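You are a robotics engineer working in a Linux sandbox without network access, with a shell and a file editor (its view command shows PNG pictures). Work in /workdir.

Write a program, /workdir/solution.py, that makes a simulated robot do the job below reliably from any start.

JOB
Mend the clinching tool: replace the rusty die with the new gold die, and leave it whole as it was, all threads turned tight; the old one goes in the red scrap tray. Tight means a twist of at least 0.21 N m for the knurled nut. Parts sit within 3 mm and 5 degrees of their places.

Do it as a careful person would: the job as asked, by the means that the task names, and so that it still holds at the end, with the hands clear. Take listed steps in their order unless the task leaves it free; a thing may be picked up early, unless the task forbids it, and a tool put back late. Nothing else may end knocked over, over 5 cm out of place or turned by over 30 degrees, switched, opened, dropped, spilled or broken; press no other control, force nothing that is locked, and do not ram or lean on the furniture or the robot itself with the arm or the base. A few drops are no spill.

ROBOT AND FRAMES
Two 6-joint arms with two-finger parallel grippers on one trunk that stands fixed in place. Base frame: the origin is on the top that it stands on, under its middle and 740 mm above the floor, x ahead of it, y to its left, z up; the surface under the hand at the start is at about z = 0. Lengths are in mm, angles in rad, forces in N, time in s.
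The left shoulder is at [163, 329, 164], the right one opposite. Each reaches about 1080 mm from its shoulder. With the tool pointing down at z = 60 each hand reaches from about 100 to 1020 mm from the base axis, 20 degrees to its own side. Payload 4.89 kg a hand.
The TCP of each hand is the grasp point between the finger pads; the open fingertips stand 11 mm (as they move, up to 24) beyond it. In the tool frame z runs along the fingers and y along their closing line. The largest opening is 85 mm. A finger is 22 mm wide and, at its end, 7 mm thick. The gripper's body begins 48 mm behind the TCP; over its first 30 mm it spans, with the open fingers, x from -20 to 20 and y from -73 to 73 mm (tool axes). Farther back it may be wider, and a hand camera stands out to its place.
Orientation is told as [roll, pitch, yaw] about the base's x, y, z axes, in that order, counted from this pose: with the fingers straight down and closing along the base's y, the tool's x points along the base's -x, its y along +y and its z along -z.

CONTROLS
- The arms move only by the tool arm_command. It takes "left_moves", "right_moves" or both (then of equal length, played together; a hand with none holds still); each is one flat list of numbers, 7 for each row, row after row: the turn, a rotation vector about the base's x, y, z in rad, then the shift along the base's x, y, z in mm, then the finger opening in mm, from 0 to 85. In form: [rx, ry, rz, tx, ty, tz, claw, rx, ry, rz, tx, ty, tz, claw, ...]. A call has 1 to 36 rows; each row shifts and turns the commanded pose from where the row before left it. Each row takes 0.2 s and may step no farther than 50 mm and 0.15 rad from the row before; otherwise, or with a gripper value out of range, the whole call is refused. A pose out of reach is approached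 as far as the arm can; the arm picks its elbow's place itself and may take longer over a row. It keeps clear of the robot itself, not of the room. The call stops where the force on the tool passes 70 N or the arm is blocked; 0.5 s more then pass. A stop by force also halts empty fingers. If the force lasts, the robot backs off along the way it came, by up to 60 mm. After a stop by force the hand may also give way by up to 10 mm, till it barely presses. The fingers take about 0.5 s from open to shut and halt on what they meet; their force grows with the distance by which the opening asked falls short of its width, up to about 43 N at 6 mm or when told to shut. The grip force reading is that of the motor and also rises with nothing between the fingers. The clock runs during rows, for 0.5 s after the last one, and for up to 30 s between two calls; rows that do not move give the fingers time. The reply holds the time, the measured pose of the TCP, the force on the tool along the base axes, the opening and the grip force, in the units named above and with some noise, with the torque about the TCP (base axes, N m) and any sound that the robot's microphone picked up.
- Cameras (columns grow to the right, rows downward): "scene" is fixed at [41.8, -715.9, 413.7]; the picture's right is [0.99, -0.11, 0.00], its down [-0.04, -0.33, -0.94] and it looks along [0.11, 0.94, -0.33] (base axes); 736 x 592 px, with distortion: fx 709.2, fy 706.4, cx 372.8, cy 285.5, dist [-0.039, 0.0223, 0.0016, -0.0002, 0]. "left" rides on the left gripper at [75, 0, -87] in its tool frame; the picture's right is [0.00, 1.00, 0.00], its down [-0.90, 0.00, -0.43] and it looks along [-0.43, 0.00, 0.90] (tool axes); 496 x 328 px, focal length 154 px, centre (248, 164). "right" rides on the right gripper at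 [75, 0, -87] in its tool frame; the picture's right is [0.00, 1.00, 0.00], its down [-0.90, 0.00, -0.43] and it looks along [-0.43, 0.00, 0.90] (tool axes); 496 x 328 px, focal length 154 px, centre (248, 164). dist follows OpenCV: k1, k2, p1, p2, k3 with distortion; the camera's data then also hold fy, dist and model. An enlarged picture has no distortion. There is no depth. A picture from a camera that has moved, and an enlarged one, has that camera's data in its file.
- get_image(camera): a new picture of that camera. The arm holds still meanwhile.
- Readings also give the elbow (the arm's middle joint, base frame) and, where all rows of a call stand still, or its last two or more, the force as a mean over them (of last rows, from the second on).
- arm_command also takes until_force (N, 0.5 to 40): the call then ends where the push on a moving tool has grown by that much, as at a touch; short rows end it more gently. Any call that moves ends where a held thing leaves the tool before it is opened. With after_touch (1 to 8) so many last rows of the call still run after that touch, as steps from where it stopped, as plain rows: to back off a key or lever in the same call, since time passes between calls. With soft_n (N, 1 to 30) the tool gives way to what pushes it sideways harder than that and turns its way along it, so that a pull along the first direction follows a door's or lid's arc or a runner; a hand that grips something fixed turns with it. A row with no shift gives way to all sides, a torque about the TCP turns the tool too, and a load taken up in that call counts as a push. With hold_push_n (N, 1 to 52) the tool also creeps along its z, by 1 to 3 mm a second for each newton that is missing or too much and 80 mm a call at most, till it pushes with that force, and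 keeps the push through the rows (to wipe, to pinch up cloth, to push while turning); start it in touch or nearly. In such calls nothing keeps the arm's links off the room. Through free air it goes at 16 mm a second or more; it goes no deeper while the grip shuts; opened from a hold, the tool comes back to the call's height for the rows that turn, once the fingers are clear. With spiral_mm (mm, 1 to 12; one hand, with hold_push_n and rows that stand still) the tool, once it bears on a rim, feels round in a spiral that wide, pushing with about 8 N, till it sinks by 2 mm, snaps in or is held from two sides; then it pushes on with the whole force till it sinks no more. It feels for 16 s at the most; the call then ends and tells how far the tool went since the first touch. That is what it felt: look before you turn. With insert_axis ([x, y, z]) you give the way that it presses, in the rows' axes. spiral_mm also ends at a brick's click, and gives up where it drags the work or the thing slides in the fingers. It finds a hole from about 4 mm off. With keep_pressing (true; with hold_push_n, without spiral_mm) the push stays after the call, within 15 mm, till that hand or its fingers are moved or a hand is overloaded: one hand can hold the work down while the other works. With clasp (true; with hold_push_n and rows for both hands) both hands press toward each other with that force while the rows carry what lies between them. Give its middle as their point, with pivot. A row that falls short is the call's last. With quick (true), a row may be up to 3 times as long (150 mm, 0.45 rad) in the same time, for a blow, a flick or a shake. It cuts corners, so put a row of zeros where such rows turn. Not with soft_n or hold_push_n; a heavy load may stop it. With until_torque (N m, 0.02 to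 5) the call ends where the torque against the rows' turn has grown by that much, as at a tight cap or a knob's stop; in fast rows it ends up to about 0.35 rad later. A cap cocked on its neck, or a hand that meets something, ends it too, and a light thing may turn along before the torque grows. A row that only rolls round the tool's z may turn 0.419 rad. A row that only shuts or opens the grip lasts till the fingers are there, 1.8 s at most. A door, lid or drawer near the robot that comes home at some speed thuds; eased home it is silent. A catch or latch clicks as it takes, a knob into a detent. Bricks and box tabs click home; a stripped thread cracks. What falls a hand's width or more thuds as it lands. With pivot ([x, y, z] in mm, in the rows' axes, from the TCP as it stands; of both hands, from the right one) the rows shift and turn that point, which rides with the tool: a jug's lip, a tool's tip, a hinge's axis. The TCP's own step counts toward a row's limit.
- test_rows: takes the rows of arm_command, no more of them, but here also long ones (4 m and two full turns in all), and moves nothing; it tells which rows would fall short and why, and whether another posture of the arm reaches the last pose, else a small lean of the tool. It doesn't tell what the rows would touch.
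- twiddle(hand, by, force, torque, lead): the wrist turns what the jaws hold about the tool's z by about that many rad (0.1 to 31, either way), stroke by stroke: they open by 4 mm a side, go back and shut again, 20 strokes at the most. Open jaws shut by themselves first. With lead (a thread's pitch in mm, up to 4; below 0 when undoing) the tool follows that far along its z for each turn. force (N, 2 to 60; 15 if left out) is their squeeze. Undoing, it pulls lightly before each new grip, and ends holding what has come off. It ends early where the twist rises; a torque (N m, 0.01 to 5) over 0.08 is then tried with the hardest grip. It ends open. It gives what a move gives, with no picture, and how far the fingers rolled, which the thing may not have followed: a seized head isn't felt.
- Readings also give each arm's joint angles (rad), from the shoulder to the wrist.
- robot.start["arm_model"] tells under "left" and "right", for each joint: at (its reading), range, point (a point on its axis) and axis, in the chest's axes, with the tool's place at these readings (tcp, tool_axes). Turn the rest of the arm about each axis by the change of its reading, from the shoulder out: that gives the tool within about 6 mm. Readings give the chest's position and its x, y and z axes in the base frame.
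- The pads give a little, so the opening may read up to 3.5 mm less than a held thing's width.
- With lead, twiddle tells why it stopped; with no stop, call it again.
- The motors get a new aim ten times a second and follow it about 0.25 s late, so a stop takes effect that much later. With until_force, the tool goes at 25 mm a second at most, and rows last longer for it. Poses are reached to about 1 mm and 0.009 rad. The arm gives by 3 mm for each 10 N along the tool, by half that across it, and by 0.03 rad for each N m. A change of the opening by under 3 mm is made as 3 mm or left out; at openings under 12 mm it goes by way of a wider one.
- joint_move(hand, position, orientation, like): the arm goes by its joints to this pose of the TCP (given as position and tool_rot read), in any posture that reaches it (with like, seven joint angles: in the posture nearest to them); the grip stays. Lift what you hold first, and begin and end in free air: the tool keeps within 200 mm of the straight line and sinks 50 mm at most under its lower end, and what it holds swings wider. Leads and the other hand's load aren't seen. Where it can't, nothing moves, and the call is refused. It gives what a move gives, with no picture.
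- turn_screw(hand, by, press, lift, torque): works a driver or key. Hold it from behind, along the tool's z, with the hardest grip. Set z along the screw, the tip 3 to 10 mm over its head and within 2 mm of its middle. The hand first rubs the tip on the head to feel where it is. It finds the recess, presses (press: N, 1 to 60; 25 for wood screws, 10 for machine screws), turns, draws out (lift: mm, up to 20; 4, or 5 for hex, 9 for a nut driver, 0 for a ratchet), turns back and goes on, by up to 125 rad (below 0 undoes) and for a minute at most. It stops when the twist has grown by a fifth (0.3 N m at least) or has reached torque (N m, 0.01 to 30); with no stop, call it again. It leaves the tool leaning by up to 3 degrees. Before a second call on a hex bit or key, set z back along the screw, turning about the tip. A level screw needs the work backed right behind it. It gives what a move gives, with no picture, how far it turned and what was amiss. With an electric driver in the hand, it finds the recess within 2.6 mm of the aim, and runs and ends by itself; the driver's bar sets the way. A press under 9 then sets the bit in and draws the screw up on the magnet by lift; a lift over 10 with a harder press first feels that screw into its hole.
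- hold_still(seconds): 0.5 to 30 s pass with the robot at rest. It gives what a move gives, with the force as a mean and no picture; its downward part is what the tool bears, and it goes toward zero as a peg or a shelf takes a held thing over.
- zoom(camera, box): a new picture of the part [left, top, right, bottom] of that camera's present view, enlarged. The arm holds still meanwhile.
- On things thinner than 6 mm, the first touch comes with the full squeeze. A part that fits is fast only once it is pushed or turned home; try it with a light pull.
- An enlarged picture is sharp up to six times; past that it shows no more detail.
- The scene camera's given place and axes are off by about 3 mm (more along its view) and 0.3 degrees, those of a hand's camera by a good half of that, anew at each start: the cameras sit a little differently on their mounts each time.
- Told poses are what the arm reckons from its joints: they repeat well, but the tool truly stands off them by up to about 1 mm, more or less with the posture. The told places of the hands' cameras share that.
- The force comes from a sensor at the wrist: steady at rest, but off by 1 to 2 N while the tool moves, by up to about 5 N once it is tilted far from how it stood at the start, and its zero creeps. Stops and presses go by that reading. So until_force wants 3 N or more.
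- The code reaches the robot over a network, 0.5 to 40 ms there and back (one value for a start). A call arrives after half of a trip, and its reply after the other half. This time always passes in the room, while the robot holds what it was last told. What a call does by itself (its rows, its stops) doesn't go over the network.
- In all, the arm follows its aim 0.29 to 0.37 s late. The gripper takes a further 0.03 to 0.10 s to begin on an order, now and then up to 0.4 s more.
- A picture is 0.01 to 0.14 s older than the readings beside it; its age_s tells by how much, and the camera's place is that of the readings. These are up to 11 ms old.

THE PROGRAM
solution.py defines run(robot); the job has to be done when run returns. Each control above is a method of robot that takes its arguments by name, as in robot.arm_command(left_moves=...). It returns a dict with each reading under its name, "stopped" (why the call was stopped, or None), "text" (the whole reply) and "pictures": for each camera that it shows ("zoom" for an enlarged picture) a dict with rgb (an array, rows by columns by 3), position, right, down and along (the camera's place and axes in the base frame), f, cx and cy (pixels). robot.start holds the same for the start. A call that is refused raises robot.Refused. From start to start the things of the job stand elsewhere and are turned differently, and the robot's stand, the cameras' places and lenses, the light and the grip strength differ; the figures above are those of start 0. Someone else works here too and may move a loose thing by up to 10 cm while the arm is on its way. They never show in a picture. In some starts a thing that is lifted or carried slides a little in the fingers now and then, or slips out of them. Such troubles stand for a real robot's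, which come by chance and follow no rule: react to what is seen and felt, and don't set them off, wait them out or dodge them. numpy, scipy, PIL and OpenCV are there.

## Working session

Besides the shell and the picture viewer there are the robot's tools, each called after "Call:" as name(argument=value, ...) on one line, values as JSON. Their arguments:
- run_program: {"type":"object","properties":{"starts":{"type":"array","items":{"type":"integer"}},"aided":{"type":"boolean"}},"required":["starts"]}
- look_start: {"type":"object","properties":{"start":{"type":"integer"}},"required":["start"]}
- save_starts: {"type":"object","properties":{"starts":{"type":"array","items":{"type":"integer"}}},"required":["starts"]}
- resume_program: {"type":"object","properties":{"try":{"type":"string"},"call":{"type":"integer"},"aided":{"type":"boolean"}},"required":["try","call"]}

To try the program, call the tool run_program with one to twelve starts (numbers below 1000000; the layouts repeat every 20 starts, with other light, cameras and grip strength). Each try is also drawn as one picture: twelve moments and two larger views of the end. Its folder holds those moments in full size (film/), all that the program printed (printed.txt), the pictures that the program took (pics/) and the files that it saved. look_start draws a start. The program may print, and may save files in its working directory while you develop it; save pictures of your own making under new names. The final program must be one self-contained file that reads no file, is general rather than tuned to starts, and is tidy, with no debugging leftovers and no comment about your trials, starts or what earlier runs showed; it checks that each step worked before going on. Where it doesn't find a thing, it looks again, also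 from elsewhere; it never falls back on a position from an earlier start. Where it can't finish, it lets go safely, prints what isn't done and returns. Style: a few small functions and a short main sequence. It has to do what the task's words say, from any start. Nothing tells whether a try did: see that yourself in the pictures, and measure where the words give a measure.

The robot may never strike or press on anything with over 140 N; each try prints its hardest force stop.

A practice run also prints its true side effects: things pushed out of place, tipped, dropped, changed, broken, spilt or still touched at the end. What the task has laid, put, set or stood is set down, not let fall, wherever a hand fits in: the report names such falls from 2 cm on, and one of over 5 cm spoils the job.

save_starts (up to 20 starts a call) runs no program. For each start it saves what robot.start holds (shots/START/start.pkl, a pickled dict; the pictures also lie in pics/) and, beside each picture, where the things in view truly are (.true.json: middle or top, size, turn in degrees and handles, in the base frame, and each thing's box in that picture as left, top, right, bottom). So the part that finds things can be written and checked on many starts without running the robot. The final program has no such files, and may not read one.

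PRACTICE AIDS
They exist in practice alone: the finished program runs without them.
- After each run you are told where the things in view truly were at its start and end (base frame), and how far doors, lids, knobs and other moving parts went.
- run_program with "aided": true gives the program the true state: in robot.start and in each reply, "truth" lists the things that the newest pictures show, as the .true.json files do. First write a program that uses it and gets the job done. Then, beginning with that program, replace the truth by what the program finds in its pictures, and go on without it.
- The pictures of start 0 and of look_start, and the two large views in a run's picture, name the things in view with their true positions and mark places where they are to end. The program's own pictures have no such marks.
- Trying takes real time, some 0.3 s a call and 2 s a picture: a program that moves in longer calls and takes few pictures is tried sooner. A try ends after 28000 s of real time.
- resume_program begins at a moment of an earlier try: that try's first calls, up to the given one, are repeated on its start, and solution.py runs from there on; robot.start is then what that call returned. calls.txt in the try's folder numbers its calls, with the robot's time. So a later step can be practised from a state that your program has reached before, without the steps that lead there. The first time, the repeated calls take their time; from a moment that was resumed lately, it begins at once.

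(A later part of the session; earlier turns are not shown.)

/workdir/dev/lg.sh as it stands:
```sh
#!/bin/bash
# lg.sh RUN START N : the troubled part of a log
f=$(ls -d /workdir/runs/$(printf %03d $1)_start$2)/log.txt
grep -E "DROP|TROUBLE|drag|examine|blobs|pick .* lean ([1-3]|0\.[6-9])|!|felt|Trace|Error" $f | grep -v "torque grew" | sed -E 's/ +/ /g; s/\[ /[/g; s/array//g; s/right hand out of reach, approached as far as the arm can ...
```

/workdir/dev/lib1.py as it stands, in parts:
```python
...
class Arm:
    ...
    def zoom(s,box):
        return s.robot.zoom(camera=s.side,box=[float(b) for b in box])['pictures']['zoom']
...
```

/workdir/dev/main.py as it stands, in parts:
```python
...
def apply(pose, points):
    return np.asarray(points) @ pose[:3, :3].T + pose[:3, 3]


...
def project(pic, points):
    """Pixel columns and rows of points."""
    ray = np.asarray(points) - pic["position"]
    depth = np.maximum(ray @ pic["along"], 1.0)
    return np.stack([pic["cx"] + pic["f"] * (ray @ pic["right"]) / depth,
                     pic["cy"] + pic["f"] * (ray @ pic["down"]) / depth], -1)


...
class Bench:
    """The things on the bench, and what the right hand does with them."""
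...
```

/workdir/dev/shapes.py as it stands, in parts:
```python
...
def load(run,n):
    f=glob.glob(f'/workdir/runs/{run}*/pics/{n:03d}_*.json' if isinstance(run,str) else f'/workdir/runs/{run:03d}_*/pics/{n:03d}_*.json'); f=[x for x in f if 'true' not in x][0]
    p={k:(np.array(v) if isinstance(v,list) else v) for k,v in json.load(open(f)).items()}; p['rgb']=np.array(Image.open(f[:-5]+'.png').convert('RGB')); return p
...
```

Call:
run_program(starts=[80,81,85,86,87,89,90,91], aided=true)

```text
start 80: the program ran to its end; ended at 355 s after 244 calls; force stops 0; side effects: none; picture: runs/022_start80/film.png
truly, at the start (base frame, mm): gold die middle [86.0, 44.0, 13.0], turned -21.0 degrees; guide bridge middle [180.0, 200.0, 53.0], turned -90.0 degrees; red spring sleeve middle [180.0, 200.0, 71.0], turned -90.0 degrees; punch middle [180.0, 200.0, 70.0], turned -90.0 degrees; knurled nut middle [180.0, 260.0, 65.0], turned -90.0 degrees; knurled nut middle [180.0, 140.0, 65.0], turned -90.0 degrees; red scrap tray top [167.0, -113.0, 4.0], turned -52.0 degrees; leaflet middle [489.0, 129.0, 133.0], turned -80.0 degrees; parts block middle [260.0, 580.0, 13.0], turned -90.0 degrees
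truly, at the end (base frame, mm): gold die middle [86.0, 44.0, 13.0], turned -21.0 degrees; guide bridge middle [180.0, 200.0, 53.0], turned -90.0 degrees; red spring sleeve middle [294.0, 201.0, 15.0], turned 38.0 degrees; punch middle [260.0, 505.0, 33.0], turned -90.0 degrees; knurled nut middle [180.0, 260.0, 65.0], turned -90.0 degrees; knurled nut middle [65.0, 201.0, 9.0], turned 153.0 degrees; rusty die middle [180.0, 200.0, 27.0], turned -90.0 degrees; red scrap tray top [167.0, -113.0, 4.0], turned -52.0 degrees; red scrap tray middle [167.0, -113.0, 18.0], turned -52.0 degrees; leaflet middle [489.0, 129.0, 133.0], turned -80.0 degrees; parts block middle [260.0, 580.0, 13.0], turned -90.0 degrees
solution.py:810: UserWarning: Gimbal lock detected. Setting third angle to zero since it is not possible to uniquely determine all angles.
  spin = self.stance(part, part.pose, grip)
Stopped: row 1 steps farther than a row can; nothing moved. Not done: take off the second nut, take off the bridge, scrap the rusty die, seat the gold die, put on the bridge, tighten the first nut, tighten the second nut, put on the sleeve, put in the punch

start 81: the program ran to its end; ended at 469 s after 184 calls; force stops 0; side effects: none; picture: runs/022_start81/film.png
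truly, at the start (base frame, mm): gold die middle [391.0, 78.0, 13.0], turned -149.0 degrees; guide bridge middle [280.0, 50.0, 53.0], turned -90.0 degrees; red spring sleeve middle [280.0, 50.0, 71.0], turned -90.0 degrees; punch middle [280.0, 50.0, 70.0], turned -90.0 degrees; knurled nut middle [280.0, 110.0, 65.0], turned -90.0 degrees; knurled nut middle [280.0, -10.0, 65.0], turned -90.0 degrees; red scrap tray top [332.0, -213.0, 4.0], turned -122.0 degrees; leaflet middle [589.0, -23.0, 133.0], turned -80.0 degrees; parts block middle [360.0, 430.0, 13.0], turned -90.0 degrees; red scrap tray middle [332.0, -213.0, 18.0], turned -122.0 degrees
truly, at the end (base frame, mm): gold die middle [395.0, 83.0, 13.0], turned -146.0 degrees; guide bridge middle [280.0, 50.0, 53.0], turned -90.0 degrees; red spring sleeve middle [357.0, 352.0, 41.0], turned 53.0 degrees; punch middle [357.0, 356.0, 40.0], turned 170.0 degrees; knurled nut middle [280.0, 110.0, 65.0], turned -90.0 degrees; knurled nut middle [280.0, -10.0, 65.0], turned -90.0 degrees; rusty die middle [280.0, 50.0, 27.0], turned -90.0 degrees; red scrap tray top [332.0, -213.0, 4.0], turned -122.0 degrees; parts block middle [363.0, 429.0, 13.0], turned -95.0 degrees
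Stopped: the punch did not go into its place. Not done: take out the punch, take off the sleeve, take off the first nut, take off the second nut, take off the bridge, scrap the rusty die, seat the gold die, put on the bridge, tighten the first nut, tighten the second nut, put on the sleeve, put in the punch

start 85: the program ran to its end; ended at 862 s after 477 calls; force stops 0; side effects: none; picture: runs/022_start85/film.png
truly, at the start (base frame, mm): gold die middle [365.0, 273.0, 13.0], turned -151.0 degrees; guide bridge middle [280.0, 150.0, 53.0], turned -90.0 degrees; red spring sleeve middle [280.0, 150.0, 71.0], turned -90.0 degrees; punch middle [280.0, 150.0, 70.0], turned -90.0 degrees; knurled nut middle [280.0, 210.0, 65.0], turned -90.0 degrees; knurled nut middle [280.0, 90.0, 65.0], turned -90.0 degrees; red scrap tray top [270.0, -239.0, 4.0], turned -82.0 degrees; leaflet middle [519.0, 129.0, 133.0], turned -89.0 degrees; parts block middle [360.0, 530.0, 13.0], turned -90.0 degrees; red scrap tray middle [270.0, -239.0, 18.0], turned -82.0 degrees
truly, at the end (base frame, mm): gold die middle [365.0, 273.0, 13.0], turned -151.0 degrees; guide bridge middle [280.0, 150.0, 53.0], turned -90.0 degrees; red spring sleeve middle [168.0, 150.0, 15.0], turned -95.0 degrees; punch middle [359.0, 455.0, 33.0], turned -91.0 degrees; knurled nut middle [413.0, 197.0, 16.0], turned 141.0 degrees; knurled nut middle [165.0, 228.0, 9.0], turned -5.0 degrees; red scrap tray top [270.0, -239.0, 4.0], turned -82.0 degrees; red scrap tray middle [270.0, -239.0, 18.0], turned -82.0 degrees
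Stopped: the second nut was not found. Not done: take off the second nut, take off the bridge, scrap the rusty die, seat the gold die, put on the bridge, tighten the first nut, tighten the second nut, put on the sleeve, put in the punch

start 86: the program ran to its end; ended at 568 s after 286 calls; force stops 0; side effects: none; picture: runs/022_start86/film.png
truly, at the start (base frame, mm): gold die middle [421.0, 174.0, 13.0], turned -71.0 degrees; guide bridge middle [280.0, 150.0, 53.0], turned -90.0 degrees; red spring sleeve middle [280.0, 150.0, 71.0], turned -90.0 degrees; punch middle [280.0, 150.0, 70.0], turned -90.0 degrees; knurled nut middle [280.0, 210.0, 65.0], turned -90.0 degrees; knurled nut middle [280.0, 90.0, 65.0], turned -90.0 degrees; rusty die middle [280.0, 150.0, 27.0], turned -90.0 degrees; red scrap tray top [297.0, -169.0, 4.0], turned -103.0 degrees; parts block middle [360.0, 530.0, 13.0], turned -90.0 degrees; leaflet middle [570.0, 28.0, 133.0], turned -87.0 degrees; red scrap tray middle [297.0, -169.0, 18.0], turned -103.0 degrees
truly, at the end (base frame, mm): gold die middle [424.0, 177.0, 13.0], turned -70.0 degrees; guide bridge middle [280.0, 150.0, 53.0], turned -90.0 degrees; red spring sleeve middle [280.0, 150.0, 71.0], turned -90.0 degrees; punch middle [461.0, 75.0, 10.0], turned -2.0 degrees; knurled nut middle [280.0, 210.0, 65.0], turned -90.0 degrees; knurled nut middle [280.0, 90.0, 65.0], turned -90.0 degrees; rusty die middle [280.0, 150.0, 27.0], turned -90.0 degrees; red scrap tray top [297.0, -169.0, 4.0], turned -103.0 degrees; red scrap tray middle [297.0, -169.0, 18.0], turned -103.0 degrees; leaflet middle [570.0, 28.0, 133.0], turned -87.0 degrees
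Stopped: the punch was not found. Not done: take out the punch, take off the sleeve, take off the first nut, take off the second nut, take off the bridge, scrap the rusty die, seat the gold die, put on the bridge, tighten the first nut, tighten the second nut, put on the sleeve, put in the punch

start 87: the program ran to its end; ended at 612 s after 267 calls; force stops 0; side effects: none; picture: runs/022_start87/film.png
truly, at the start (base frame, mm): gold die middle [309.0, 302.0, 13.0], turned -117.0 degrees; guide bridge middle [230.0, 150.0, 53.0], turned -90.0 degrees; red spring sleeve middle [230.0, 150.0, 71.0], turned -90.0 degrees; punch middle [230.0, 150.0, 70.0], turned -90.0 degrees; knurled nut middle [230.0, 210.0, 65.0], turned -90.0 degrees; knurled nut middle [230.0, 90.0, 65.0], turned -90.0 degrees; red scrap tray top [329.0, -191.0, 4.0], turned -81.0 degrees; leaflet middle [530.0, 225.0, 133.0], turned -78.0 degrees; parts block middle [310.0, 530.0, 13.0], turned -90.0 degrees; red scrap tray middle [329.0, -191.0, 18.0], turned -81.0 degrees
truly, at the end (base frame, mm): gold die middle [309.0, 302.0, 13.0], turned -117.0 degrees; guide bridge middle [230.0, 150.0, 53.0], turned -90.0 degrees; red spring sleeve middle [230.0, 150.0, 71.0], turned -90.0 degrees; punch middle [429.0, 147.0, 18.0], turned -91.0 degrees; knurled nut middle [230.0, 210.0, 65.0], turned -90.0 degrees; knurled nut middle [230.0, 90.0, 65.0], turned -90.0 degrees; red scrap tray top [329.0, -191.0, 4.0], turned -81.0 degrees; red scrap tray middle [329.0, -191.0, 18.0], turned -81.0 degrees
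Stopped: the punch was not found. Not done: take out the punch, take off the sleeve, take off the first nut, take off the second nut, take off the bridge, scrap the rusty die, seat the gold die, put on the bridge, tighten the first nut, tighten the second nut, put on the sleeve, put in the punch

start 89: the program ran to its end; ended at 1389 s after 1008 calls; force stops 0; side effects: none; picture: runs/022_start89/film.png
truly, at the start (base frame, mm): guide bridge middle [230.0, 100.0, 53.0], turned -90.0 degrees; red spring sleeve middle [230.0, 100.0, 71.0], turned -90.0 degrees; punch middle [230.0, 100.0, 70.0], turned -90.0 degrees; knurled nut middle [230.0, 160.0, 65.0], turned -90.0 degrees; knurled nut middle [230.0, 40.0, 65.0], turned -90.0 degrees; red scrap tray top [171.0, -257.0, 4.0], turned -58.0 degrees; leaflet middle [454.0, 65.0, 133.0], turned -85.0 degrees; parts block middle [310.0, 480.0, 13.0], turned -90.0 degrees
truly, at the end (base frame, mm): guide bridge middle [229.0, 100.0, 53.0], turned -90.0 degrees; red spring sleeve middle [230.0, 100.0, 71.0], turned 73.0 degrees; punch middle [230.0, 100.0, 70.0], turned -170.0 degrees; knurled nut middle [230.0, 160.0, 64.0], turned -26.0 degrees; knurled nut middle [230.0, 40.0, 64.0], turned 53.0 degrees; rusty die middle [173.0, -259.0, 17.0], turned 47.0 degrees; red scrap tray top [171.0, -257.0, 4.0], turned -58.0 degrees; leaflet middle [454.0, 65.0, 133.0], turned -85.0 degrees; red scrap tray middle [171.0, -257.0, 18.0], turned -58.0 degrees
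solution.py:810: UserWarning: Gimbal lock detected. Setting third angle to zero since it is not possible to uniquely determine all angles.
  spin = self.stance(part, part.pose, grip)
The tool is mended.

start 90: the program ran to its end; ended at 763 s after 282 calls; force stops 0; side effects: none; picture: runs/022_start90/film.png
truly, at the start (base frame, mm): gold die middle [15.0, 276.0, 13.0], turned -108.0 degrees; guide bridge middle [180.0, 100.0, 53.0], turned -90.0 degrees; red spring sleeve middle [180.0, 100.0, 71.0], turned -90.0 degrees; punch middle [180.0, 100.0, 70.0], turned -90.0 degrees; knurled nut middle [180.0, 160.0, 65.0], turned -90.0 degrees; knurled nut middle [180.0, 40.0, 65.0], turned -90.0 degrees; red scrap tray middle [218.0, -243.0, 18.0], turned -80.0 degrees; parts block middle [260.0, 480.0, 13.0], turned -90.0 degrees
truly, at the end (base frame, mm): gold die middle [15.0, 276.0, 13.0], turned -108.0 degrees; guide bridge middle [180.0, 100.0, 53.0], turned -90.0 degrees; red spring sleeve middle [180.0, 100.0, 71.0], turned -90.0 degrees; punch middle [242.0, 254.0, 10.0], turned -3.0 degrees; knurled nut middle [180.0, 160.0, 65.0], turned -90.0 degrees; knurled nut middle [180.0, 40.0, 65.0], turned -90.0 degrees; red scrap tray top [218.0, -243.0, 4.0], turned -80.0 degrees; leaflet middle [375.0, 109.0, 133.0], turned -88.0 degrees; parts block middle [260.0, 480.0, 13.0], turned -90.0 degrees
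Stopped: the punch or its place is out of reach. Not done: take out the punch, take off the sleeve, take off the first nut, take off the second nut, take off the bridge, scrap the rusty die, seat the gold die, put on the bridge, tighten the first nut, tighten the second nut, put on the sleeve, put in the punch

start 91: the program ran to its end; ended at 1417 s after 772 calls; force stops 0; side effects: clinch spring on the floor; picture: runs/022_start91/film.png
truly, at the start (base frame, mm): gold die middle [144.0, 238.0, 13.0], turned -143.0 degrees; guide bridge middle [230.0, 100.0, 53.0], turned -90.0 degrees; red spring sleeve middle [230.0, 100.0, 71.0], turned -90.0 degrees; punch middle [230.0, 100.0, 70.0], turned -90.0 degrees; knurled nut middle [230.0, 160.0, 65.0], turned -90.0 degrees; knurled nut middle [230.0, 40.0, 65.0], turned -90.0 degrees; red scrap tray top [297.0, -301.0, 4.0], turned -77.0 degrees; leaflet middle [433.0, 108.0, 133.0], turned -81.0 degrees
truly, at the end (base frame, mm): guide bridge middle [230.0, 99.0, 53.0], turned -90.0 degrees; red spring sleeve middle [-474.0, 478.0, -726.0], turned 14.0 degrees; knurled nut middle [230.0, 160.0, 64.0], turned 33.0 degrees; knurled nut middle [230.0, 40.0, 64.0], turned -27.0 degrees; rusty die middle [297.0, -301.0, 17.0], turned -135.0 degrees; red scrap tray top [297.0, -301.0, 4.0], turned -77.0 degrees; red scrap tray middle [297.0, -301.0, 18.0], turned -77.0 degrees
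Stopped: the sleeve was not found. Not done: put on the sleeve, put in the punch
```

```bash
cd /workdir; for s in 80 81 85 86; do echo "== $s"; bash dev/lg.sh 22 $s 22 170; done
```

```text
== 80
[15s #5] blobs gold die [(85, 43, -0.1)]
[68s #58] DROP sleeve row 1 at [231.6 199.9 103.6]
[71s #60] TROUBLE the sleeve slipped
[75s #63] blobs sleeve [(344, 195, -0.4)]
[85s #69] examine sleeve [357.4 198.1 6.2] yaw 0.0 tilt 2 r 0.63 ([357.0, 196.0], 0.0, -48.0, 0)
[204s #144] DROP first nut row 6 at [73.3 185.3 37.5]
[207s #146] TROUBLE the first nut slipped
[210s #149] blobs first nut [(69, 137, -0.0), (122, -58, 0.9), (206, 203, 0.2)]
[221s #155] examined first nut [122.73 -58.77 0. ]
[240s #161] examined first nut [206.07 203.07 0. ]
[259s #167] examine first nut [79.2 138.7 14.8] yaw 16.7 tilt 91 r 0.76 ([71.0, 136.0], -2.0, -73.0, 90)
[272s #179] pick first nut lean 1.57 at [68.62 135.66 52.35 0. -0. 3.44]
[297s #201] blobs first nut [(69, 200, 0.1), (124, -58, 0.5), (207, 198, 0.1)]
[307s #207] examined first nut [124.8 -58.69 0. ]
[326s #213] examine first nut [69.4 209.2 14.4] yaw 94.1 tilt 90 r 0.82 ([69.0, 201.0], -5.0, 0.0, 90)
[332s #219] pick first nut lean 0.7 at [69.46 182.01 52.33 -0. 0.87 -1.57]
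[351s #239] ! ["OOR: row 5 (row 5: the arm would meet the robot's body; short by 7.0 mm and 0.087 rad)"]
[352s #240] ! ["OOR: row 1 (row 1: the arm would meet the robot's body; short by 5.0 mm and 0.052 rad)"]
[355s #243] ! ["OOR: row 1 (row 1: the arm would meet the robot's body; short by 28.0 mm and 0.0 rad)"]
== 81
[19s #6] blobs gold die [(395, 73, 0.5)]
[49s #24] DROP punch row 2 at [347.8 49.5 125.4]
[51s #26] TROUBLE the punch slipped
[55s #29] blobs punch [(280, -196, -0.3), (441, 23, -0.1)]
[66s #35] examine punch [470.5 17.2 9.6] yaw 150.7 tilt 84 r 0.45 ([445.0, 26.0], -6.0, -111.0, 85)
[89s #39] pick punch lean 0.7 at [418.37 35.21 67.6 -0. 0.77 2.81]
[123s #52] ! ['the right tool went since the first touch: [-0.4, 3.0, 0.0]']
[123s #52] felt at [359.4 342. 69.9] yaw 1.55 off [-0.8 3.7 9.1] w 28.8 F [-2.3 -1.2 7.5] T 0.01 
[124s #53] TROUBLE the punch did not go into its place
[147s #61] ! ['the right tool went since the first touch: [-0.3, 3.6, -0.1]']
[147s #61] felt at [359.6 342. 69.8] yaw 1.56 off [0.3 3.7 7.4] w 28.5 F [-1.5 -1.9 7.2] T 0.07 
[148s #62] TROUBLE the punch did not go into its place
[171s #70] ! ['the right tool went since the first touch: [-0.4, 3.0, 0.0]']
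[171s #70] felt at [359.6 342.2 69.7] yaw 1.56 off [-0.6 3.3 7.6] w 28.5 F [-2.4 0.1 7.6] T 0.0 
[172s #71] TROUBLE the punch did not go into its place
[195s #79] ! ['the right tool went since the first touch: [0.0, 2.8, 0.0]']
[195s #79] felt at [360.2 341.1 69.7] yaw 1.55 off [0.7 2.5 7.5] w 28.5 F [-2.2 -0.3 7.8] T 0.02 
[197s #80] TROUBLE the punch did not go into its place
[219s #88] ! ['the right tool went since the first touch: [-0.3, 3.3, 0.0]']
[219s #88] felt at [359. 341.9 69.6] yaw 1.56 off [-0.4 3.3 7.6] w 28.5 F [-2.3 -1.7 9.7] T 0.07 
[221s #89] TROUBLE the punch did not go into its place
[243s #97] ! ['the right tool went since the first touch: [-1.1, 2.9, 0.0]']
== 85
[17s #5] blobs gold die [(370, 277, 0.5)]
[74s #58] DROP sleeve row 8 at [168.3 150.1 42.8]
[77s #61] TROUBLE the sleeve slipped
[81s #64] blobs sleeve [(170, 150, 0.1)]
[92s #70] examine sleeve [168.4 150.6 0.1] yaw -0.0 r 0.94 ([168.0, 150.0], 0.0, -90.0, 0)
[318s #207] DROP second nut row 0 at [279.8 242.7 110.1]
[321s #209] TROUBLE the second nut slipped
[325s #212] blobs second nut [(287, 134, 0.0)]
[336s #218] examined second nut [287.14 134.14 0. ]
[355s #224] examined second nut [279.8 242.72 0. ]
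[367s #227] blobs second nut [(301, 156, 0.0)]
[377s #233] examined second nut [301.82 156.55 0. ]
[389s #236] blobs second nut [(277, 157, 0.1)]
[394s #239] blobs second nut [(286, 190, 0.1)]
[405s #245] examined second nut [286.5 190.2 0. ]
[420s #249] blobs second nut []
[426s #252] blobs second nut [(308, 140, 0.1)]
[437s #258] examined second nut [244.91 230.36 0. ]
[458s #264] examined second nut [314.91 230.65 0. ]
[479s #270] examined second nut [245.25 150.36 0. ]
[498s #276] examined second nut [245.58 70.36 0. ]
[517s #282] examined second nut [315.58 70.65 0. ]
== 86
[14s #5] blobs gold die [(420, 175, 0.5)]
[46s #36] DROP punch row 5 at [363.1 182.6 107. ]
[48s #38] TROUBLE the punch slipped
[52s #41] blobs punch []
[62s #47] examined punch [363.18 186.35 0. ]
[76s #50] blobs punch [(241, -166, 0.2)]
[86s #56] examined punch [241.09 -166.43 0. ]
[101s #59] blobs punch []
[106s #62] blobs punch []
[109s #66] blobs punch [(244, -152, 0.1)]
[115s #69] blobs punch [(241, -167, 0.7)]
[126s #75] examined punch [315.11 150.31 0. ]
[150s #81] examined punch [315.15 230.31 0. ]
[173s #87] examined punch [245.11 150.34 0. ]
[197s #93] examined punch [315.06 70.31 0. ]
[221s #99] examined punch [245.15 230.34 0. ]
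[244s #105] examined punch [245.06 70.34 0. ]
[260s #117] examined punch [356.7 460.63 0. ]
[274s #123] examined punch [301.64 -134.02 0. ]
[274s #155] examined punch [356.74 530.63 0. ]
[296s #161] examined punch [286.46 -202.35 0. ]
[312s #164] blobs punch []
```

```bash
cd /workdir; for d in runs/*; do f=$d/log.txt; [ -f $f ] || continue; if ! grep -q DROP $f; then n=$(grep -c "slipped" $f); echo "$(basename $d) $(grep -c '=====' $f) $n $(grep slipped $f | sed -E 's/.*TROUBLE the //; s/ slipped//' | tr '\n' ',')"; fi; done | awk '$3>0'; echo; for d in runs/*; do f=$d/log.txt; [ -f $f ] || continue; grep -q DROP $f || echo x; done | wc -l
```

```text
015_start29 15 2 gold die,bridge,
015_start35 4 2 punch,punch,
021_start62 15 2 second nut,second nut,
021_start64 15 1 second nut,

33
```

```bash
cd /workdir; ls runs/022_start85 | head -20; ls runs/022_start85/film; cat dev/t10.py; cat dev/mont.py | head -20; cat shots/5/*.true.json 2>/dev/null | head -c 2500
```

```text
calls.txt
e0070.pkl
e0218.pkl
e0224.pkl
e0233.pkl
e0245.pkl
e0258.pkl
e0264.pkl
e0270.pkl
e0276.pkl
e0282.pkl
e0298.pkl
e0330.pkl
e0336.pkl
e0342.pkl
e0351.pkl
e0357.pkl
e0366.pkl
e0378.pkl
e0391.pkl
00_0s.png
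01_44s.png
02_69s.png
03_114s.png
04_144s.png
05_210s.png
06_266s.png
07_377s.png
08_472s.png
09_656s.png
10_777s.png
11_862s.png
import main as M, pickle, sys, json, glob, numpy as np
from main import *
from PIL import Image
class R: pass
r=R(); r.start=pickle.load(open('/workdir/shots/0/start.pkl','rb'))
C=dict(table=(0,90,0),blue=(0,0,255),grey=(160,160,160),gold=(255,255,0),wood=(200,160,100),red=(255,0,0),rust=(150,60,0),black=(255,0,255),finger=(0,0,0))
rows=[]
for a in sys.argv[1:]:
    run,*ks=a.split(':'); b=Bench(r)
    W=[]
    for f in sorted(glob.glob(f'/workdir/runs/{run}/pics/*zoom.json'),key=lambda f:int(f.split('/')[-1].split('_')[0])):
        j=json.load(open(f))
        if j['f']<160 and j['position'][2]>300: W.append(dict(j,rgb=np.array(Image.open(f[:-4]+'png').convert('RGB'))))
    b.colours(W[0]); print(run,len(W))
    for k in ks:
        p=W[int(k)]; n=b.colours(p); im=np.zeros_like(p['rgb'])
        for k,c in C.items(): im[n==k]=c
        rows.append(np.hstack([p['rgb'],im]))
if len(rows)%2: rows.append(0*rows[0])
Image.fromarray(np.vstack([np.hstack(rows[i:i+2]) for i in range(0,len(rows),2)])).save('/workdir/pics/m.png')
import sys,glob
from PIL import Image, ImageDraw
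def mont(fs,out,cols=3,w=620):
    ims=[Image.open(f).convert('RGB') for f in fs]
    ims=[im.resize((w,int(im.height*w/im.width))) for im in ims]
    h=max(i.height for i in ims); rows=(len(ims)+cols-1)//cols
    W=Image.new('RGB',(cols*w,rows*h))
    for i,(im,f) in enumerate(zip(ims,fs)):
        ImageDraw.Draw(im).text((3,3),f.split('/')[-1],fill=(255,255,0)); W.paste(im,((i%cols)*w,(i//cols)*h))
    W.save(out)
if __name__=='__main__':
    run=sys.argv[1]; cols=int(sys.argv[2]); w=int(sys.argv[3])
    d=sorted(glob.glob(f'/workdir/runs/{int(run):03d}_*'))[0]
    fs=[]
    for a in sys.argv[4:]: fs+=sorted(glob.glob(f'{d}/pics/{a}*.png'))
    mont(fs,'/workdir/pics/m.png',cols,w)
```

View /workdir/runs/022_start85/film.png

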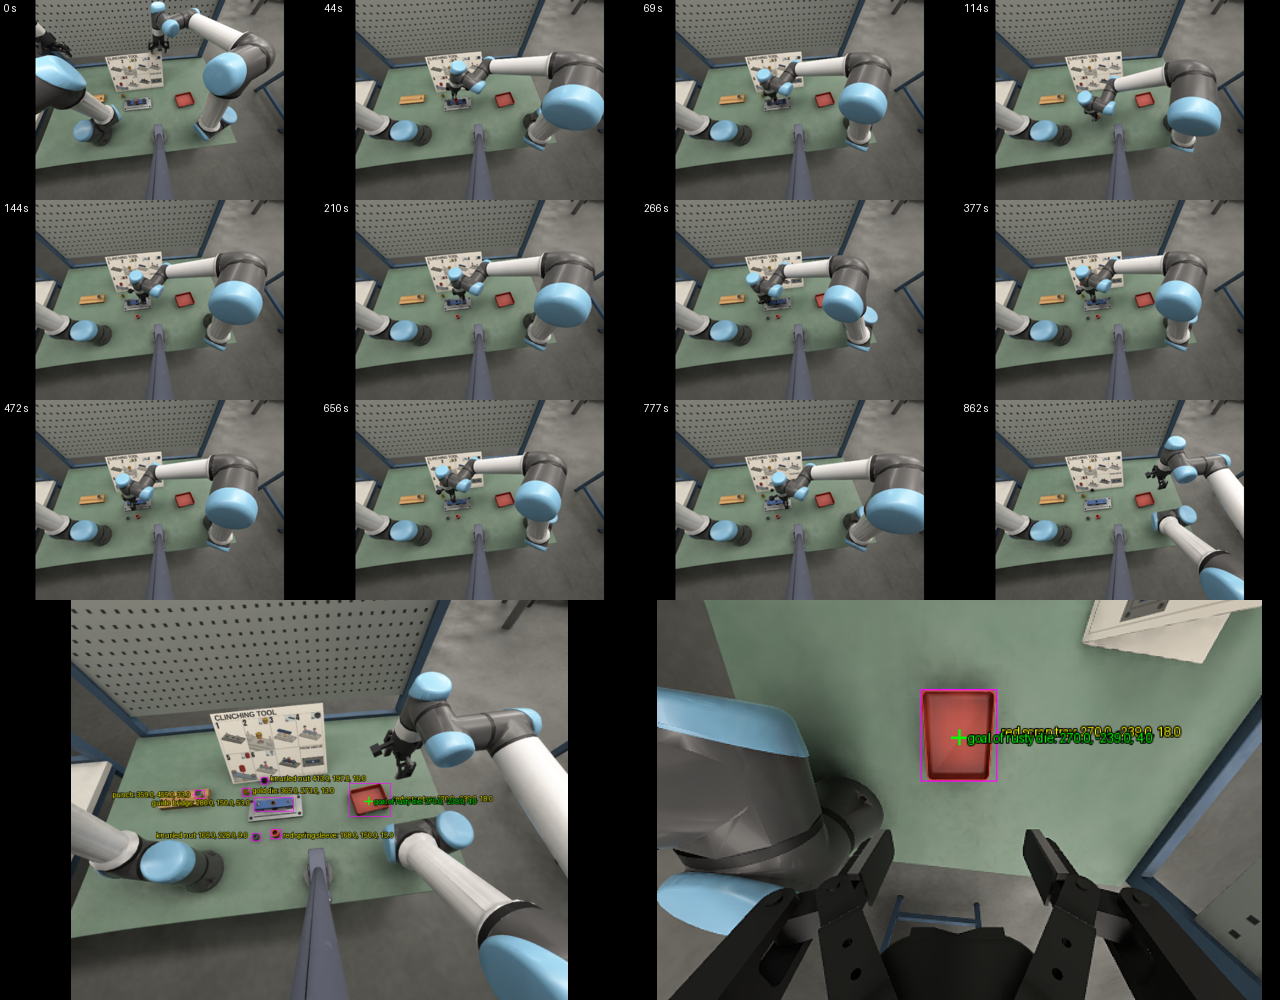

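```bash
cd /workdir; grep -h "spot leaflet" runs/022_start8[567]/log.txt runs/022_start81/log.txt| cut -c1-160; cat dev/t11.py; cat > dev/t12.py <<'E'
# overlay of the leaflet model on wide views: run:k ...
import main as M, pickle, sys, json, glob, numpy as np, cv2, re
from main import *
from PIL import Image
class R: pass
r=R(); r.start=pickle.load(open('/workdir/shots/0/start.pkl','rb'))
rows=[]
for a in sys.argv[1:]:
    run,*ks=a.split(':'); b=Bench(r)
    e=pickle.load(open(sorted(glob.glob(f'/workdir/runs/{run}/e*.pkl'))[-1],'rb'))
    W=[]
    for f in sorted(glob.glob(f'/workdir/runs/{run}/pics/*zoom.json'),key=lambda f:int(f.split('/')[-1].split('_')[0])):
        j=json.load(open(f))
        if j['f']<160 and j['position'][2]>300: W.append(dict({k:np.array(v) if isinstance(v,list) else v for k,v in j.items()},rgb=np.array(Image.open(f[:-4]+'png').convert('RGB'))))
    for k in ks:
        p=W[int(k)]; im=cv2.resize(p['rgb'],None,fx=2,fy=2,interpolation=cv2.INTER_CUBIC)
        for u,v in project(p,apply(e['poses']['leaflet'],b.leaflet.points)): cv2.circle(im,(int(2*u),int(2*v)),1,(255,0,0),-1)
        rows.append(im[:500,150:850])
if len(rows)%2: rows.append(0*rows[0])
Image.fromarray(np.vstack([np.hstack(rows[i:i+2]) for i in range(0,len(rows),2)])).save('/workdir/pics/m.png')
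E
cd dev; python3 t12.py 022_start85:3:4 022_start86:3:4 022_start87:4:5
```

```text
[17s #5] spot leaflet [414.  106.8   0. ] yaw 2.3 tilt 27 r 0.85  ([519.0, 129.0], 0.0, -89.0, 0)
[14s #5] spot leaflet [459.   34.8   0. ] yaw 2.3 tilt 27 r 0.85  ([570.0, 28.0], 0.0, -87.0, 0)
[14s #5] spot leaflet [508.8 554.2   0. ] yaw -42.4 tilt 27 r 0.86  ([530.0, 225.0], 0.0, -78.0, 0)
[19s #6] spot leaflet [480.4 -37.8   0. ] yaw 9.2 tilt 27 r 0.85  ([589.0, -23.0], 0.0, -80.0, 0)
# blobs on all wide pictures of a run, with the poses of the next dump
import main as M, pickle, sys, json, glob, numpy as np, os
from main import *
from PIL import Image
np.set_printoptions(precision=0,suppress=True)
N={'bridge': 'guide bridge', 'sleeve': 'red spring sleeve', 'first nut': 'knurled nut', 'second nut': 'knurled nut'}
class R: pass
r=R(); r.start=pickle.load(open('/workdir/shots/0/start.pkl','rb'))
for run in sys.argv[1:]:
    b=Bench(r); d='/workdir/runs/'+run
    calls=[int(l.split()[0]) for l in open(d+'/calls.txt') if l.split()[-1]=='zoom']
    fs=sorted(glob.glob(f'{d}/pics/*zoom.json'),key=lambda f:int(f.split('/')[-1].split('_')[0]))
    E=sorted(glob.glob(d+'/e*.pkl')); k=0; seen=set()
    for c,f in zip(calls,fs):
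        j=json.load(open(f))
        if not(j['f']<160 and j['position'][2]>300): continue
        p=dict(j,rgb=np.array(Image.open(f[:-4]+'png').convert('RGB'))); k+=1
        p={a:np.array(v) if isinstance(v,list) else v for a,v in p.items()}
        b.table |= sample(b.colours(p) == "table", project(p, GRID)) > 0.5
        if k==2: b.wall.pose = frame(x=GRID[b.table.sum(1) > 20, 0, 0].max() - 10); print(run,'wall',b.wall.pose[0,3])
        nx=[e for e in E if int(e[-8:-4])>=c]
        if k<=2 or not nx: continue
        e=pickle.load(open(nx[0],'rb'))
        for t in b.things:
            t.pose=e['poses'].get(t.name,t.pose)
        part=[t for t in b.things if t.name==e['name']][0]
        out=[]; M.note=lambda *a: out.append(a[2])
        b.blobs(part,p)
        tr=[t['centre'] for t in e['truth'] if t['name']==N.get(part.name,part.name)]
        key=(part.name,str(tr),tuple(np.round(p['position'],-2)))
        if key in seen: continue
        seen.add(key)
        print(' ',c,part.name,out[0],'true',[tuple(map(int,t)) for t in tr])
```

View /workdir/pics/m.png

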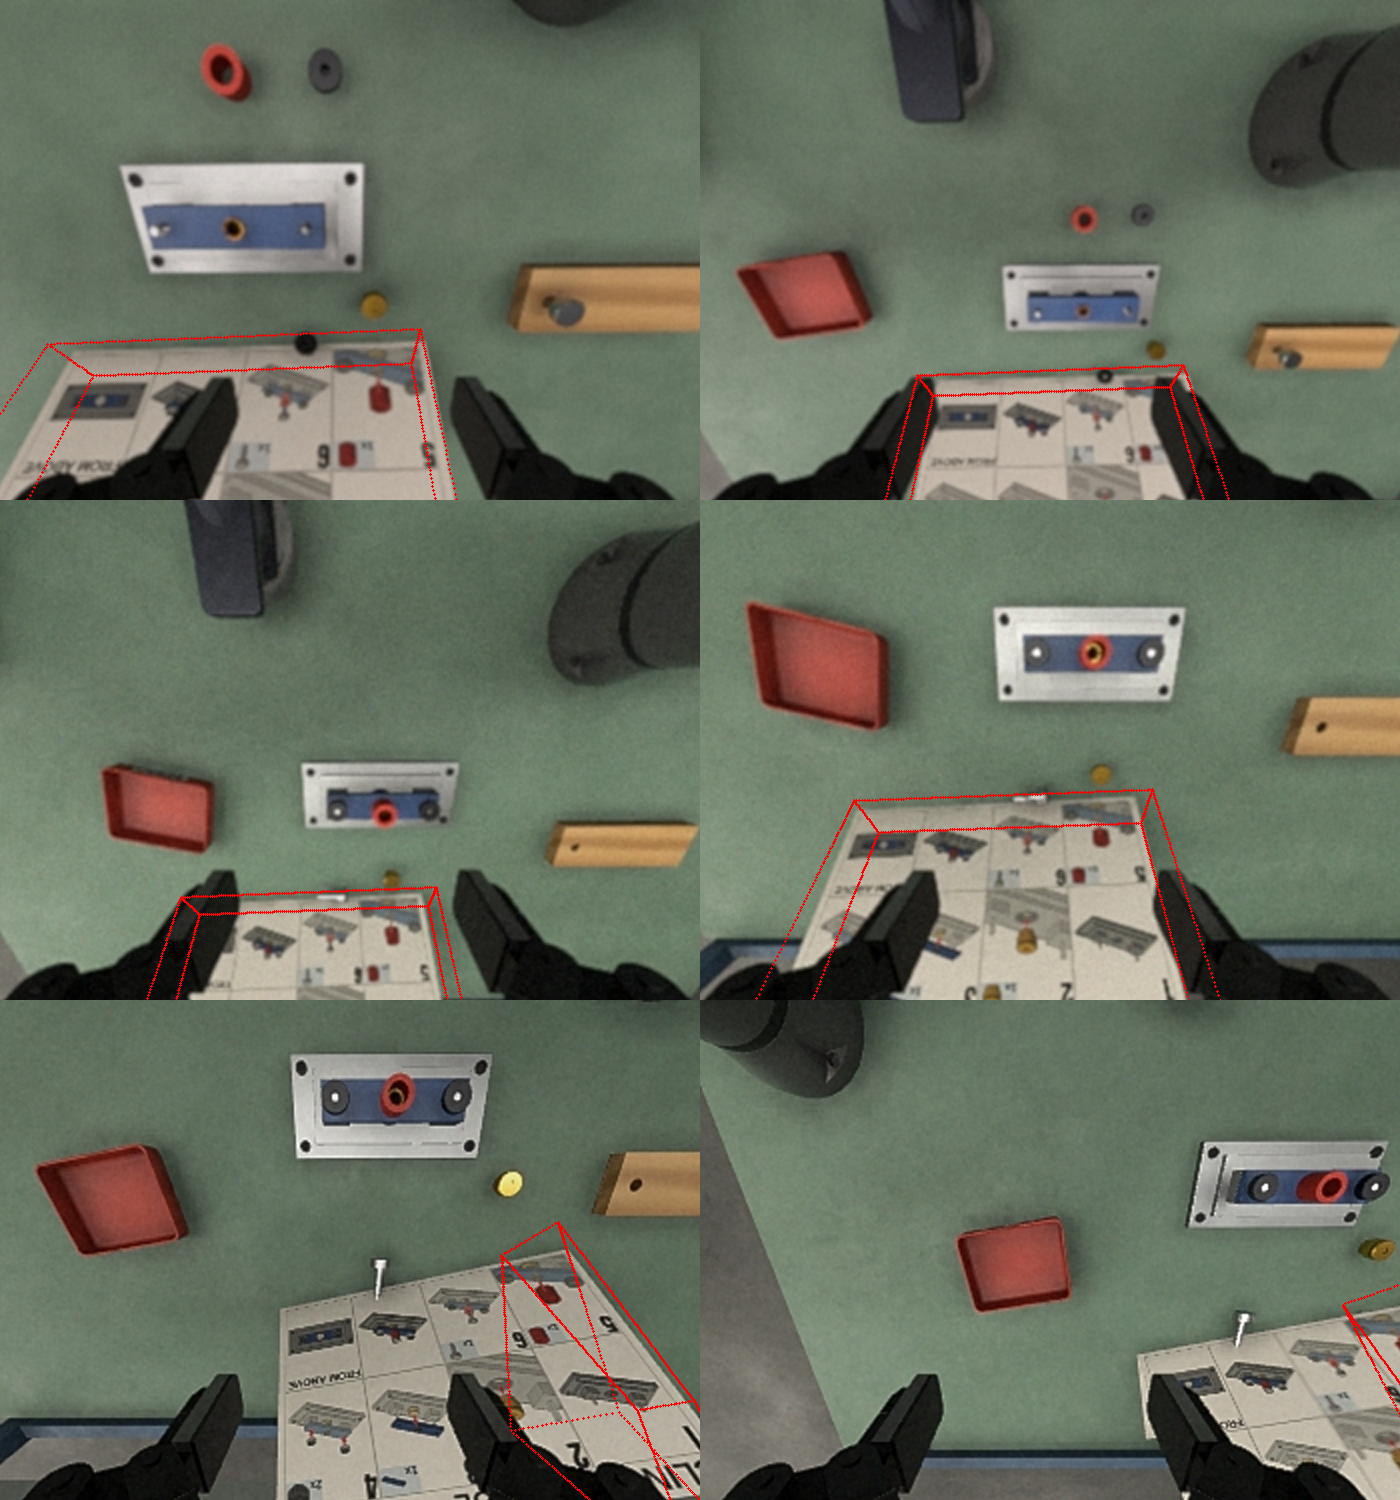

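```bash
cd /workdir; tail -22 runs/022_start80/log.txt | cut -c1-230; echo; sed -n '/DROP/,$p' runs/022_start81/log.txt | head -32 | cut -c1-230; echo ==90;  bash dev/lg.sh 22 90 16 190
```

```text
[278s #190] travel 0 40 [[68, 136, 41], [68, 140, 41], [68, 145, 41], [68, 150, 41], [68, 155, 41], [67, 160, 41], [67, 165, 41], [67, 169, 41], [67, 174, 41], [67, 179, 41], [67, 184, 41], [66, 189, 41], [66, 194, 41], [66, 199, 
[288s #193] kept first nut [ 64.4 209.7  25.5] yaw -134.8 tilt 90 r 0.50 d [-0.35 -0.06 -0.  ] rot [0. 0. 0.] ([64.0, 201.0], 9.0, 1.0, 90)
[288s #193] slid first nut [ 64.4 209.8  25.6] yaw 101.4 tilt 91 r 0.51 d [-0.41 -0.02  0.12] rot [ 0.    0.01 -0.  ] ([64.0, 201.0], 9.0, 1.0, 90)
[290s #195] lowered at [ 65.6 197.9  29.3] yaw -1.57 off [-0.5 -0.3 -0.3] w 27.2 F [0.6 0.2 0.3] T 0.02 STOP
[292s #198] measure first nut [ 69.3 209.   13.8] yaw -90.1 tilt 90 r 0.50 d [ 3.29 -0.45  0.  ] rot [ 0.  0. -0.] ([69.0, 201.0], -5.0, 0.0, 90)
[297s #201] blobs first nut [(69, 200, 0.1), (124, -58, 0.5), (207, 198, 0.1)]
[307s #207] examined first nut [124.8  -58.69   0.  ]
[326s #213] examine first nut [ 69.4 209.2  14.4] yaw 94.1 tilt 90 r 0.82  ([69.0, 201.0], -5.0, 0.0, 90)
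[332s #219] pick first nut lean 0.7 at [ 69.46 182.01  52.33  -0.     0.87  -1.57]
[332s #220] measure first nut [ 69.6 209.8  13.8] yaw -134.6 tilt 90 r 0.57 d [0.17 0.51 0.  ] rot [-0.    0.    0.01] ([69.0, 201.0], -5.0, 0.0, 90)
[337s #223] gripped at [ 69.7 182.9  26.2] yaw -1.57 off [-0.1  0.2  0.3] w 28.0 F [ 1.3 -2.9 -2.8] T 0.13 
[338s #224] lifted at [ 69.5 182.6  46.1] yaw -1.57  w 28.0 F [ 0.9 -2.5 -3.8] T 0.13 
[338s #231] travel 0 26 [[70, 183, 46], [68, 185, 42], [66, 187, 44], [64, 189, 45], [62, 192, 45], [60, 194, 46], [58, 196, 45], [56, 198, 44], [55, 200, 41]]
[345s #233] kept first nut [ 67.7 200.7  12.6] yaw 0.4  r 0.63 d [ 0.8   0.21 -0.  ] rot [0. 0. 0.] ([67.0, 201.0], 12.0, 153.0, 0)
[345s #233] slid first nut [ 67.9 200.7  12.5] yaw 0.4  r 0.63 d [ 0.9   0.2  -0.16] rot [ 0.  0. -0.] ([67.0, 201.0], 12.0, 153.0, 0)
[347s #235] lowered at [ 53.4 200.8  26.8] yaw 0.00 off [0.4 0.  0.5] w 28.0 F [1.1 0.3 0.5] T 0.01 STOP
[350s #238] measure first nut [ 66.6 201.2   0. ] yaw 90.0  r 0.57 d [0.6  0.18 0.  ] rot [0. 0. 0.] ([65.0, 201.0], 0.0, 153.0, 0)
[350s #238] ===== take off the second nut
[351s #239]   ! ["right hand out of reach, approached as far as the arm can: row 5 (row 5: the arm would meet the robot's body; short by 7.0 mm and 0.087 rad)"]
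[352s #240]   ! ["right hand out of reach, approached as far as the arm can: row 1 (row 1: the arm would meet the robot's body; short by 5.0 mm and 0.052 rad)"]
[355s #243]   ! ["right hand out of reach, approached as far as the arm can: row 1 (row 1: the arm would meet the robot's body; short by 28.0 mm and 0.0 rad)"]
[355s #243] END

[49s #24] DROP punch row 2 at [347.8  49.5 125.4]
[51s #26] TROUBLE the punch slipped
[55s #29] blobs punch [(280, -196, -0.3), (441, 23, -0.1)]
[66s #35] examine punch [470.5  17.2   9.6] yaw 150.7 tilt 84 r 0.45  ([445.0, 26.0], -6.0, -111.0, 85)
[89s #39] pick punch lean 0.7 at [418.37  35.21  67.6   -0.     0.77   2.81]
[89s #40] measure punch [470.7  16.4   9.6] yaw 160.3 tilt 84 r 0.33 d [ 0.29 -0.8   0.  ] rot [-0.    0.   -0.01] ([445.0, 26.0], -6.0, -111.0, 85)
[94s #43] gripped at [418.5  35.   27.3] yaw 2.80 off [-0.4  0.1 -0. ] w 28.8 F [ 0.4 -0.9  0.9] T 0.04 
[96s #44] lifted at [418.4  34.9  66.7] yaw 2.80  w 28.8 F [ 0.5 -1.  -0.2] T 0.03 
[96s #46] travel 0 22 [[419, 35, 95], [410, 78, 95], [402, 121, 95], [394, 164, 95], [385, 208, 95], [377, 251, 95], [369, 294, 96], [360, 337, 96]]
[102s #48] confirm parts block [360.7 429.9   0. ] yaw 89.4  r 0.82 d [-0.63  5.93  0.  ] rot [0. 0. 0.] ([360.0, 430.0], 0.0, -90.0, 0)
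[102s #49] kept punch [359.5 349.3  36.9] yaw 89.6  r 0.25 d [-0.8   0.31 -0.  ] rot [0. 0. 0.] ([360.0, 351.0], 36.0, 170.0, 6)
[102s #49] slid punch [359.3 348.8  37.2] yaw 89.6 tilt 6 r 0.51 d [-1.04  0.51  0.52] rot [-0.   0.1  0. ] ([360.0, 351.0], 36.0, 170.0, 6)
[105s #51] lowered at [359.7 339.   69.7] yaw 1.57 off [-0.5  0.7  8.9] w 28.8 F [-0.4  0.9  3. ] T -0.04 STOP
[123s #52]   ! ['the right tool went since the first touch: [-0.4, 3.0, 0.0]']
[123s #52] felt at [359.4 342.   69.9] yaw 1.55 off [-0.8  3.7  9.1] w 28.8 F [-2.3 -1.2  7.5] T 0.01 
[124s #53] TROUBLE the punch did not go into its place
[124s #55] travel 0 2 [[359, 342, 95]]
[126s #57] confirm parts block [360. 430.   0.] yaw 89.4  r 0.80 d [-0.62  0.06  0.  ] rot [0. 0. 0.] ([360.0, 430.0], 0.0, -91.0, 0)
[126s #58] kept punch [359.2 353.1  37.2] yaw 89.5 tilt 6 r 0.28 d [-0.44 -0.27  0.  ] rot [0. 0. 0.] ([359.0, 356.0], 34.0, 171.0, 6)
[126s #58] slid punch [359.1 353.   35.9] yaw 89.5 tilt 7 r 0.51 d [-1.42 -0.24 -0.99] rot [-0.    0.01  0.  ] ([359.0, 356.0], 34.0, 171.0, 6)
[129s #60] lowered at [359.8 338.3  69.8] yaw 1.56 off [0.5 0.  7.4] w 28.8 F [-0.6  0.9  2.9] T -0.05 STOP
[147s #61]   ! ['the right tool went since the first touch: [-0.3, 3.6, -0.1]']
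[147s #61] felt at [359.6 342.   69.8] yaw 1.56 off [0.3 3.7 7.4] w 28.5 F [-1.5 -1.9  7.2] T 0.07 
[148s #62] TROUBLE the punch did not go into its place
[148s #64] travel 0 2 [[360, 342, 97]]
[150s #66] confirm parts block [360.8 430.9   0. ] yaw 89.4  r 0.80 d [0.8  0.89 0.  ] rot [0. 0. 0.] ([361.0, 431.0], 0.0, -91.0, 0)
[150s #67] kept punch [358.4 353.9  38.1] yaw 89.6 tilt 6 r 0.49 d [0.37 0.05 0.  ] rot [0. 0. 0.] ([359.0, 356.0], 36.0, 171.0, 6)
[150s #67] slid punch [358.4 353.3  38.2] yaw 89.6 tilt 7 r 0.50 d [0.04 0.06 0.42] rot [-0.    0.01 -0.  ] ([359.0, 356.0], 36.0, 171.0, 6)
[153s #69] lowered at [359.9 338.9  69.7] yaw 1.56 off [-0.3  0.   7.6] w 28.5 F [-0.1  0.7  2.9] T 0.0 STOP
[171s #70]   ! ['the right tool went since the first touch: [-0.4, 3.0, 0.0]']
[171s #70] felt at [359.6 342.2  69.7] yaw 1.56 off [-0.6  3.3  7.6] w 28.5 F [-2.4  0.1  7.6] T 0.0 
[172s #71] TROUBLE the punch did not go into its place
==90
[18s #5] blobs gold die [(11, 280, 0.6)]
[49s #23] DROP punch row 6 at [214.1 236.5 104.7]
[52s #25] TROUBLE the punch slipped
[56s #28] blobs punch [(240, 258, 0.8)]
[66s #34] examine punch [238.3 229. 4.6] yaw 94.4 tilt 78 r 0.49 ([241.0, 256.0], -10.0, -2.0, 78)
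[66s #35] drag punch True [-1. -0.06 0. ] [236.66 281.65 51.35 0. 0.4 2.62]
[97s #42] TROUBLE the punch or its place is out of reach
[104s #45] blobs punch [(242, 260, 0.8)]
[115s #51] examine punch [238.5 229.1 3.6] yaw 94.2 tilt 78 r 0.48 ([242.0, 255.0], -11.0, -2.0, 78)
[115s #52] drag punch True [-1. -0.06 0. ] [238.42 281.49 51.35 0. 0.4 2.62]
[145s #59] TROUBLE the punch or its place is out of reach
[151s #62] blobs punch [(242, 259, 0.8)]
[162s #68] examine punch [238.6 228.9 4.4] yaw 98.5 tilt 79 r 0.49 ([242.0, 255.0], -11.0, -2.0, 78)
[162s #69] drag punch True [-1. -0.06 0. ] [238.26 281.47 51.35 0. 0.4 2.62]
[192s #76] TROUBLE the punch or its place is out of reach
[198s #79] blobs punch [(241, 259, 0.8)]
```

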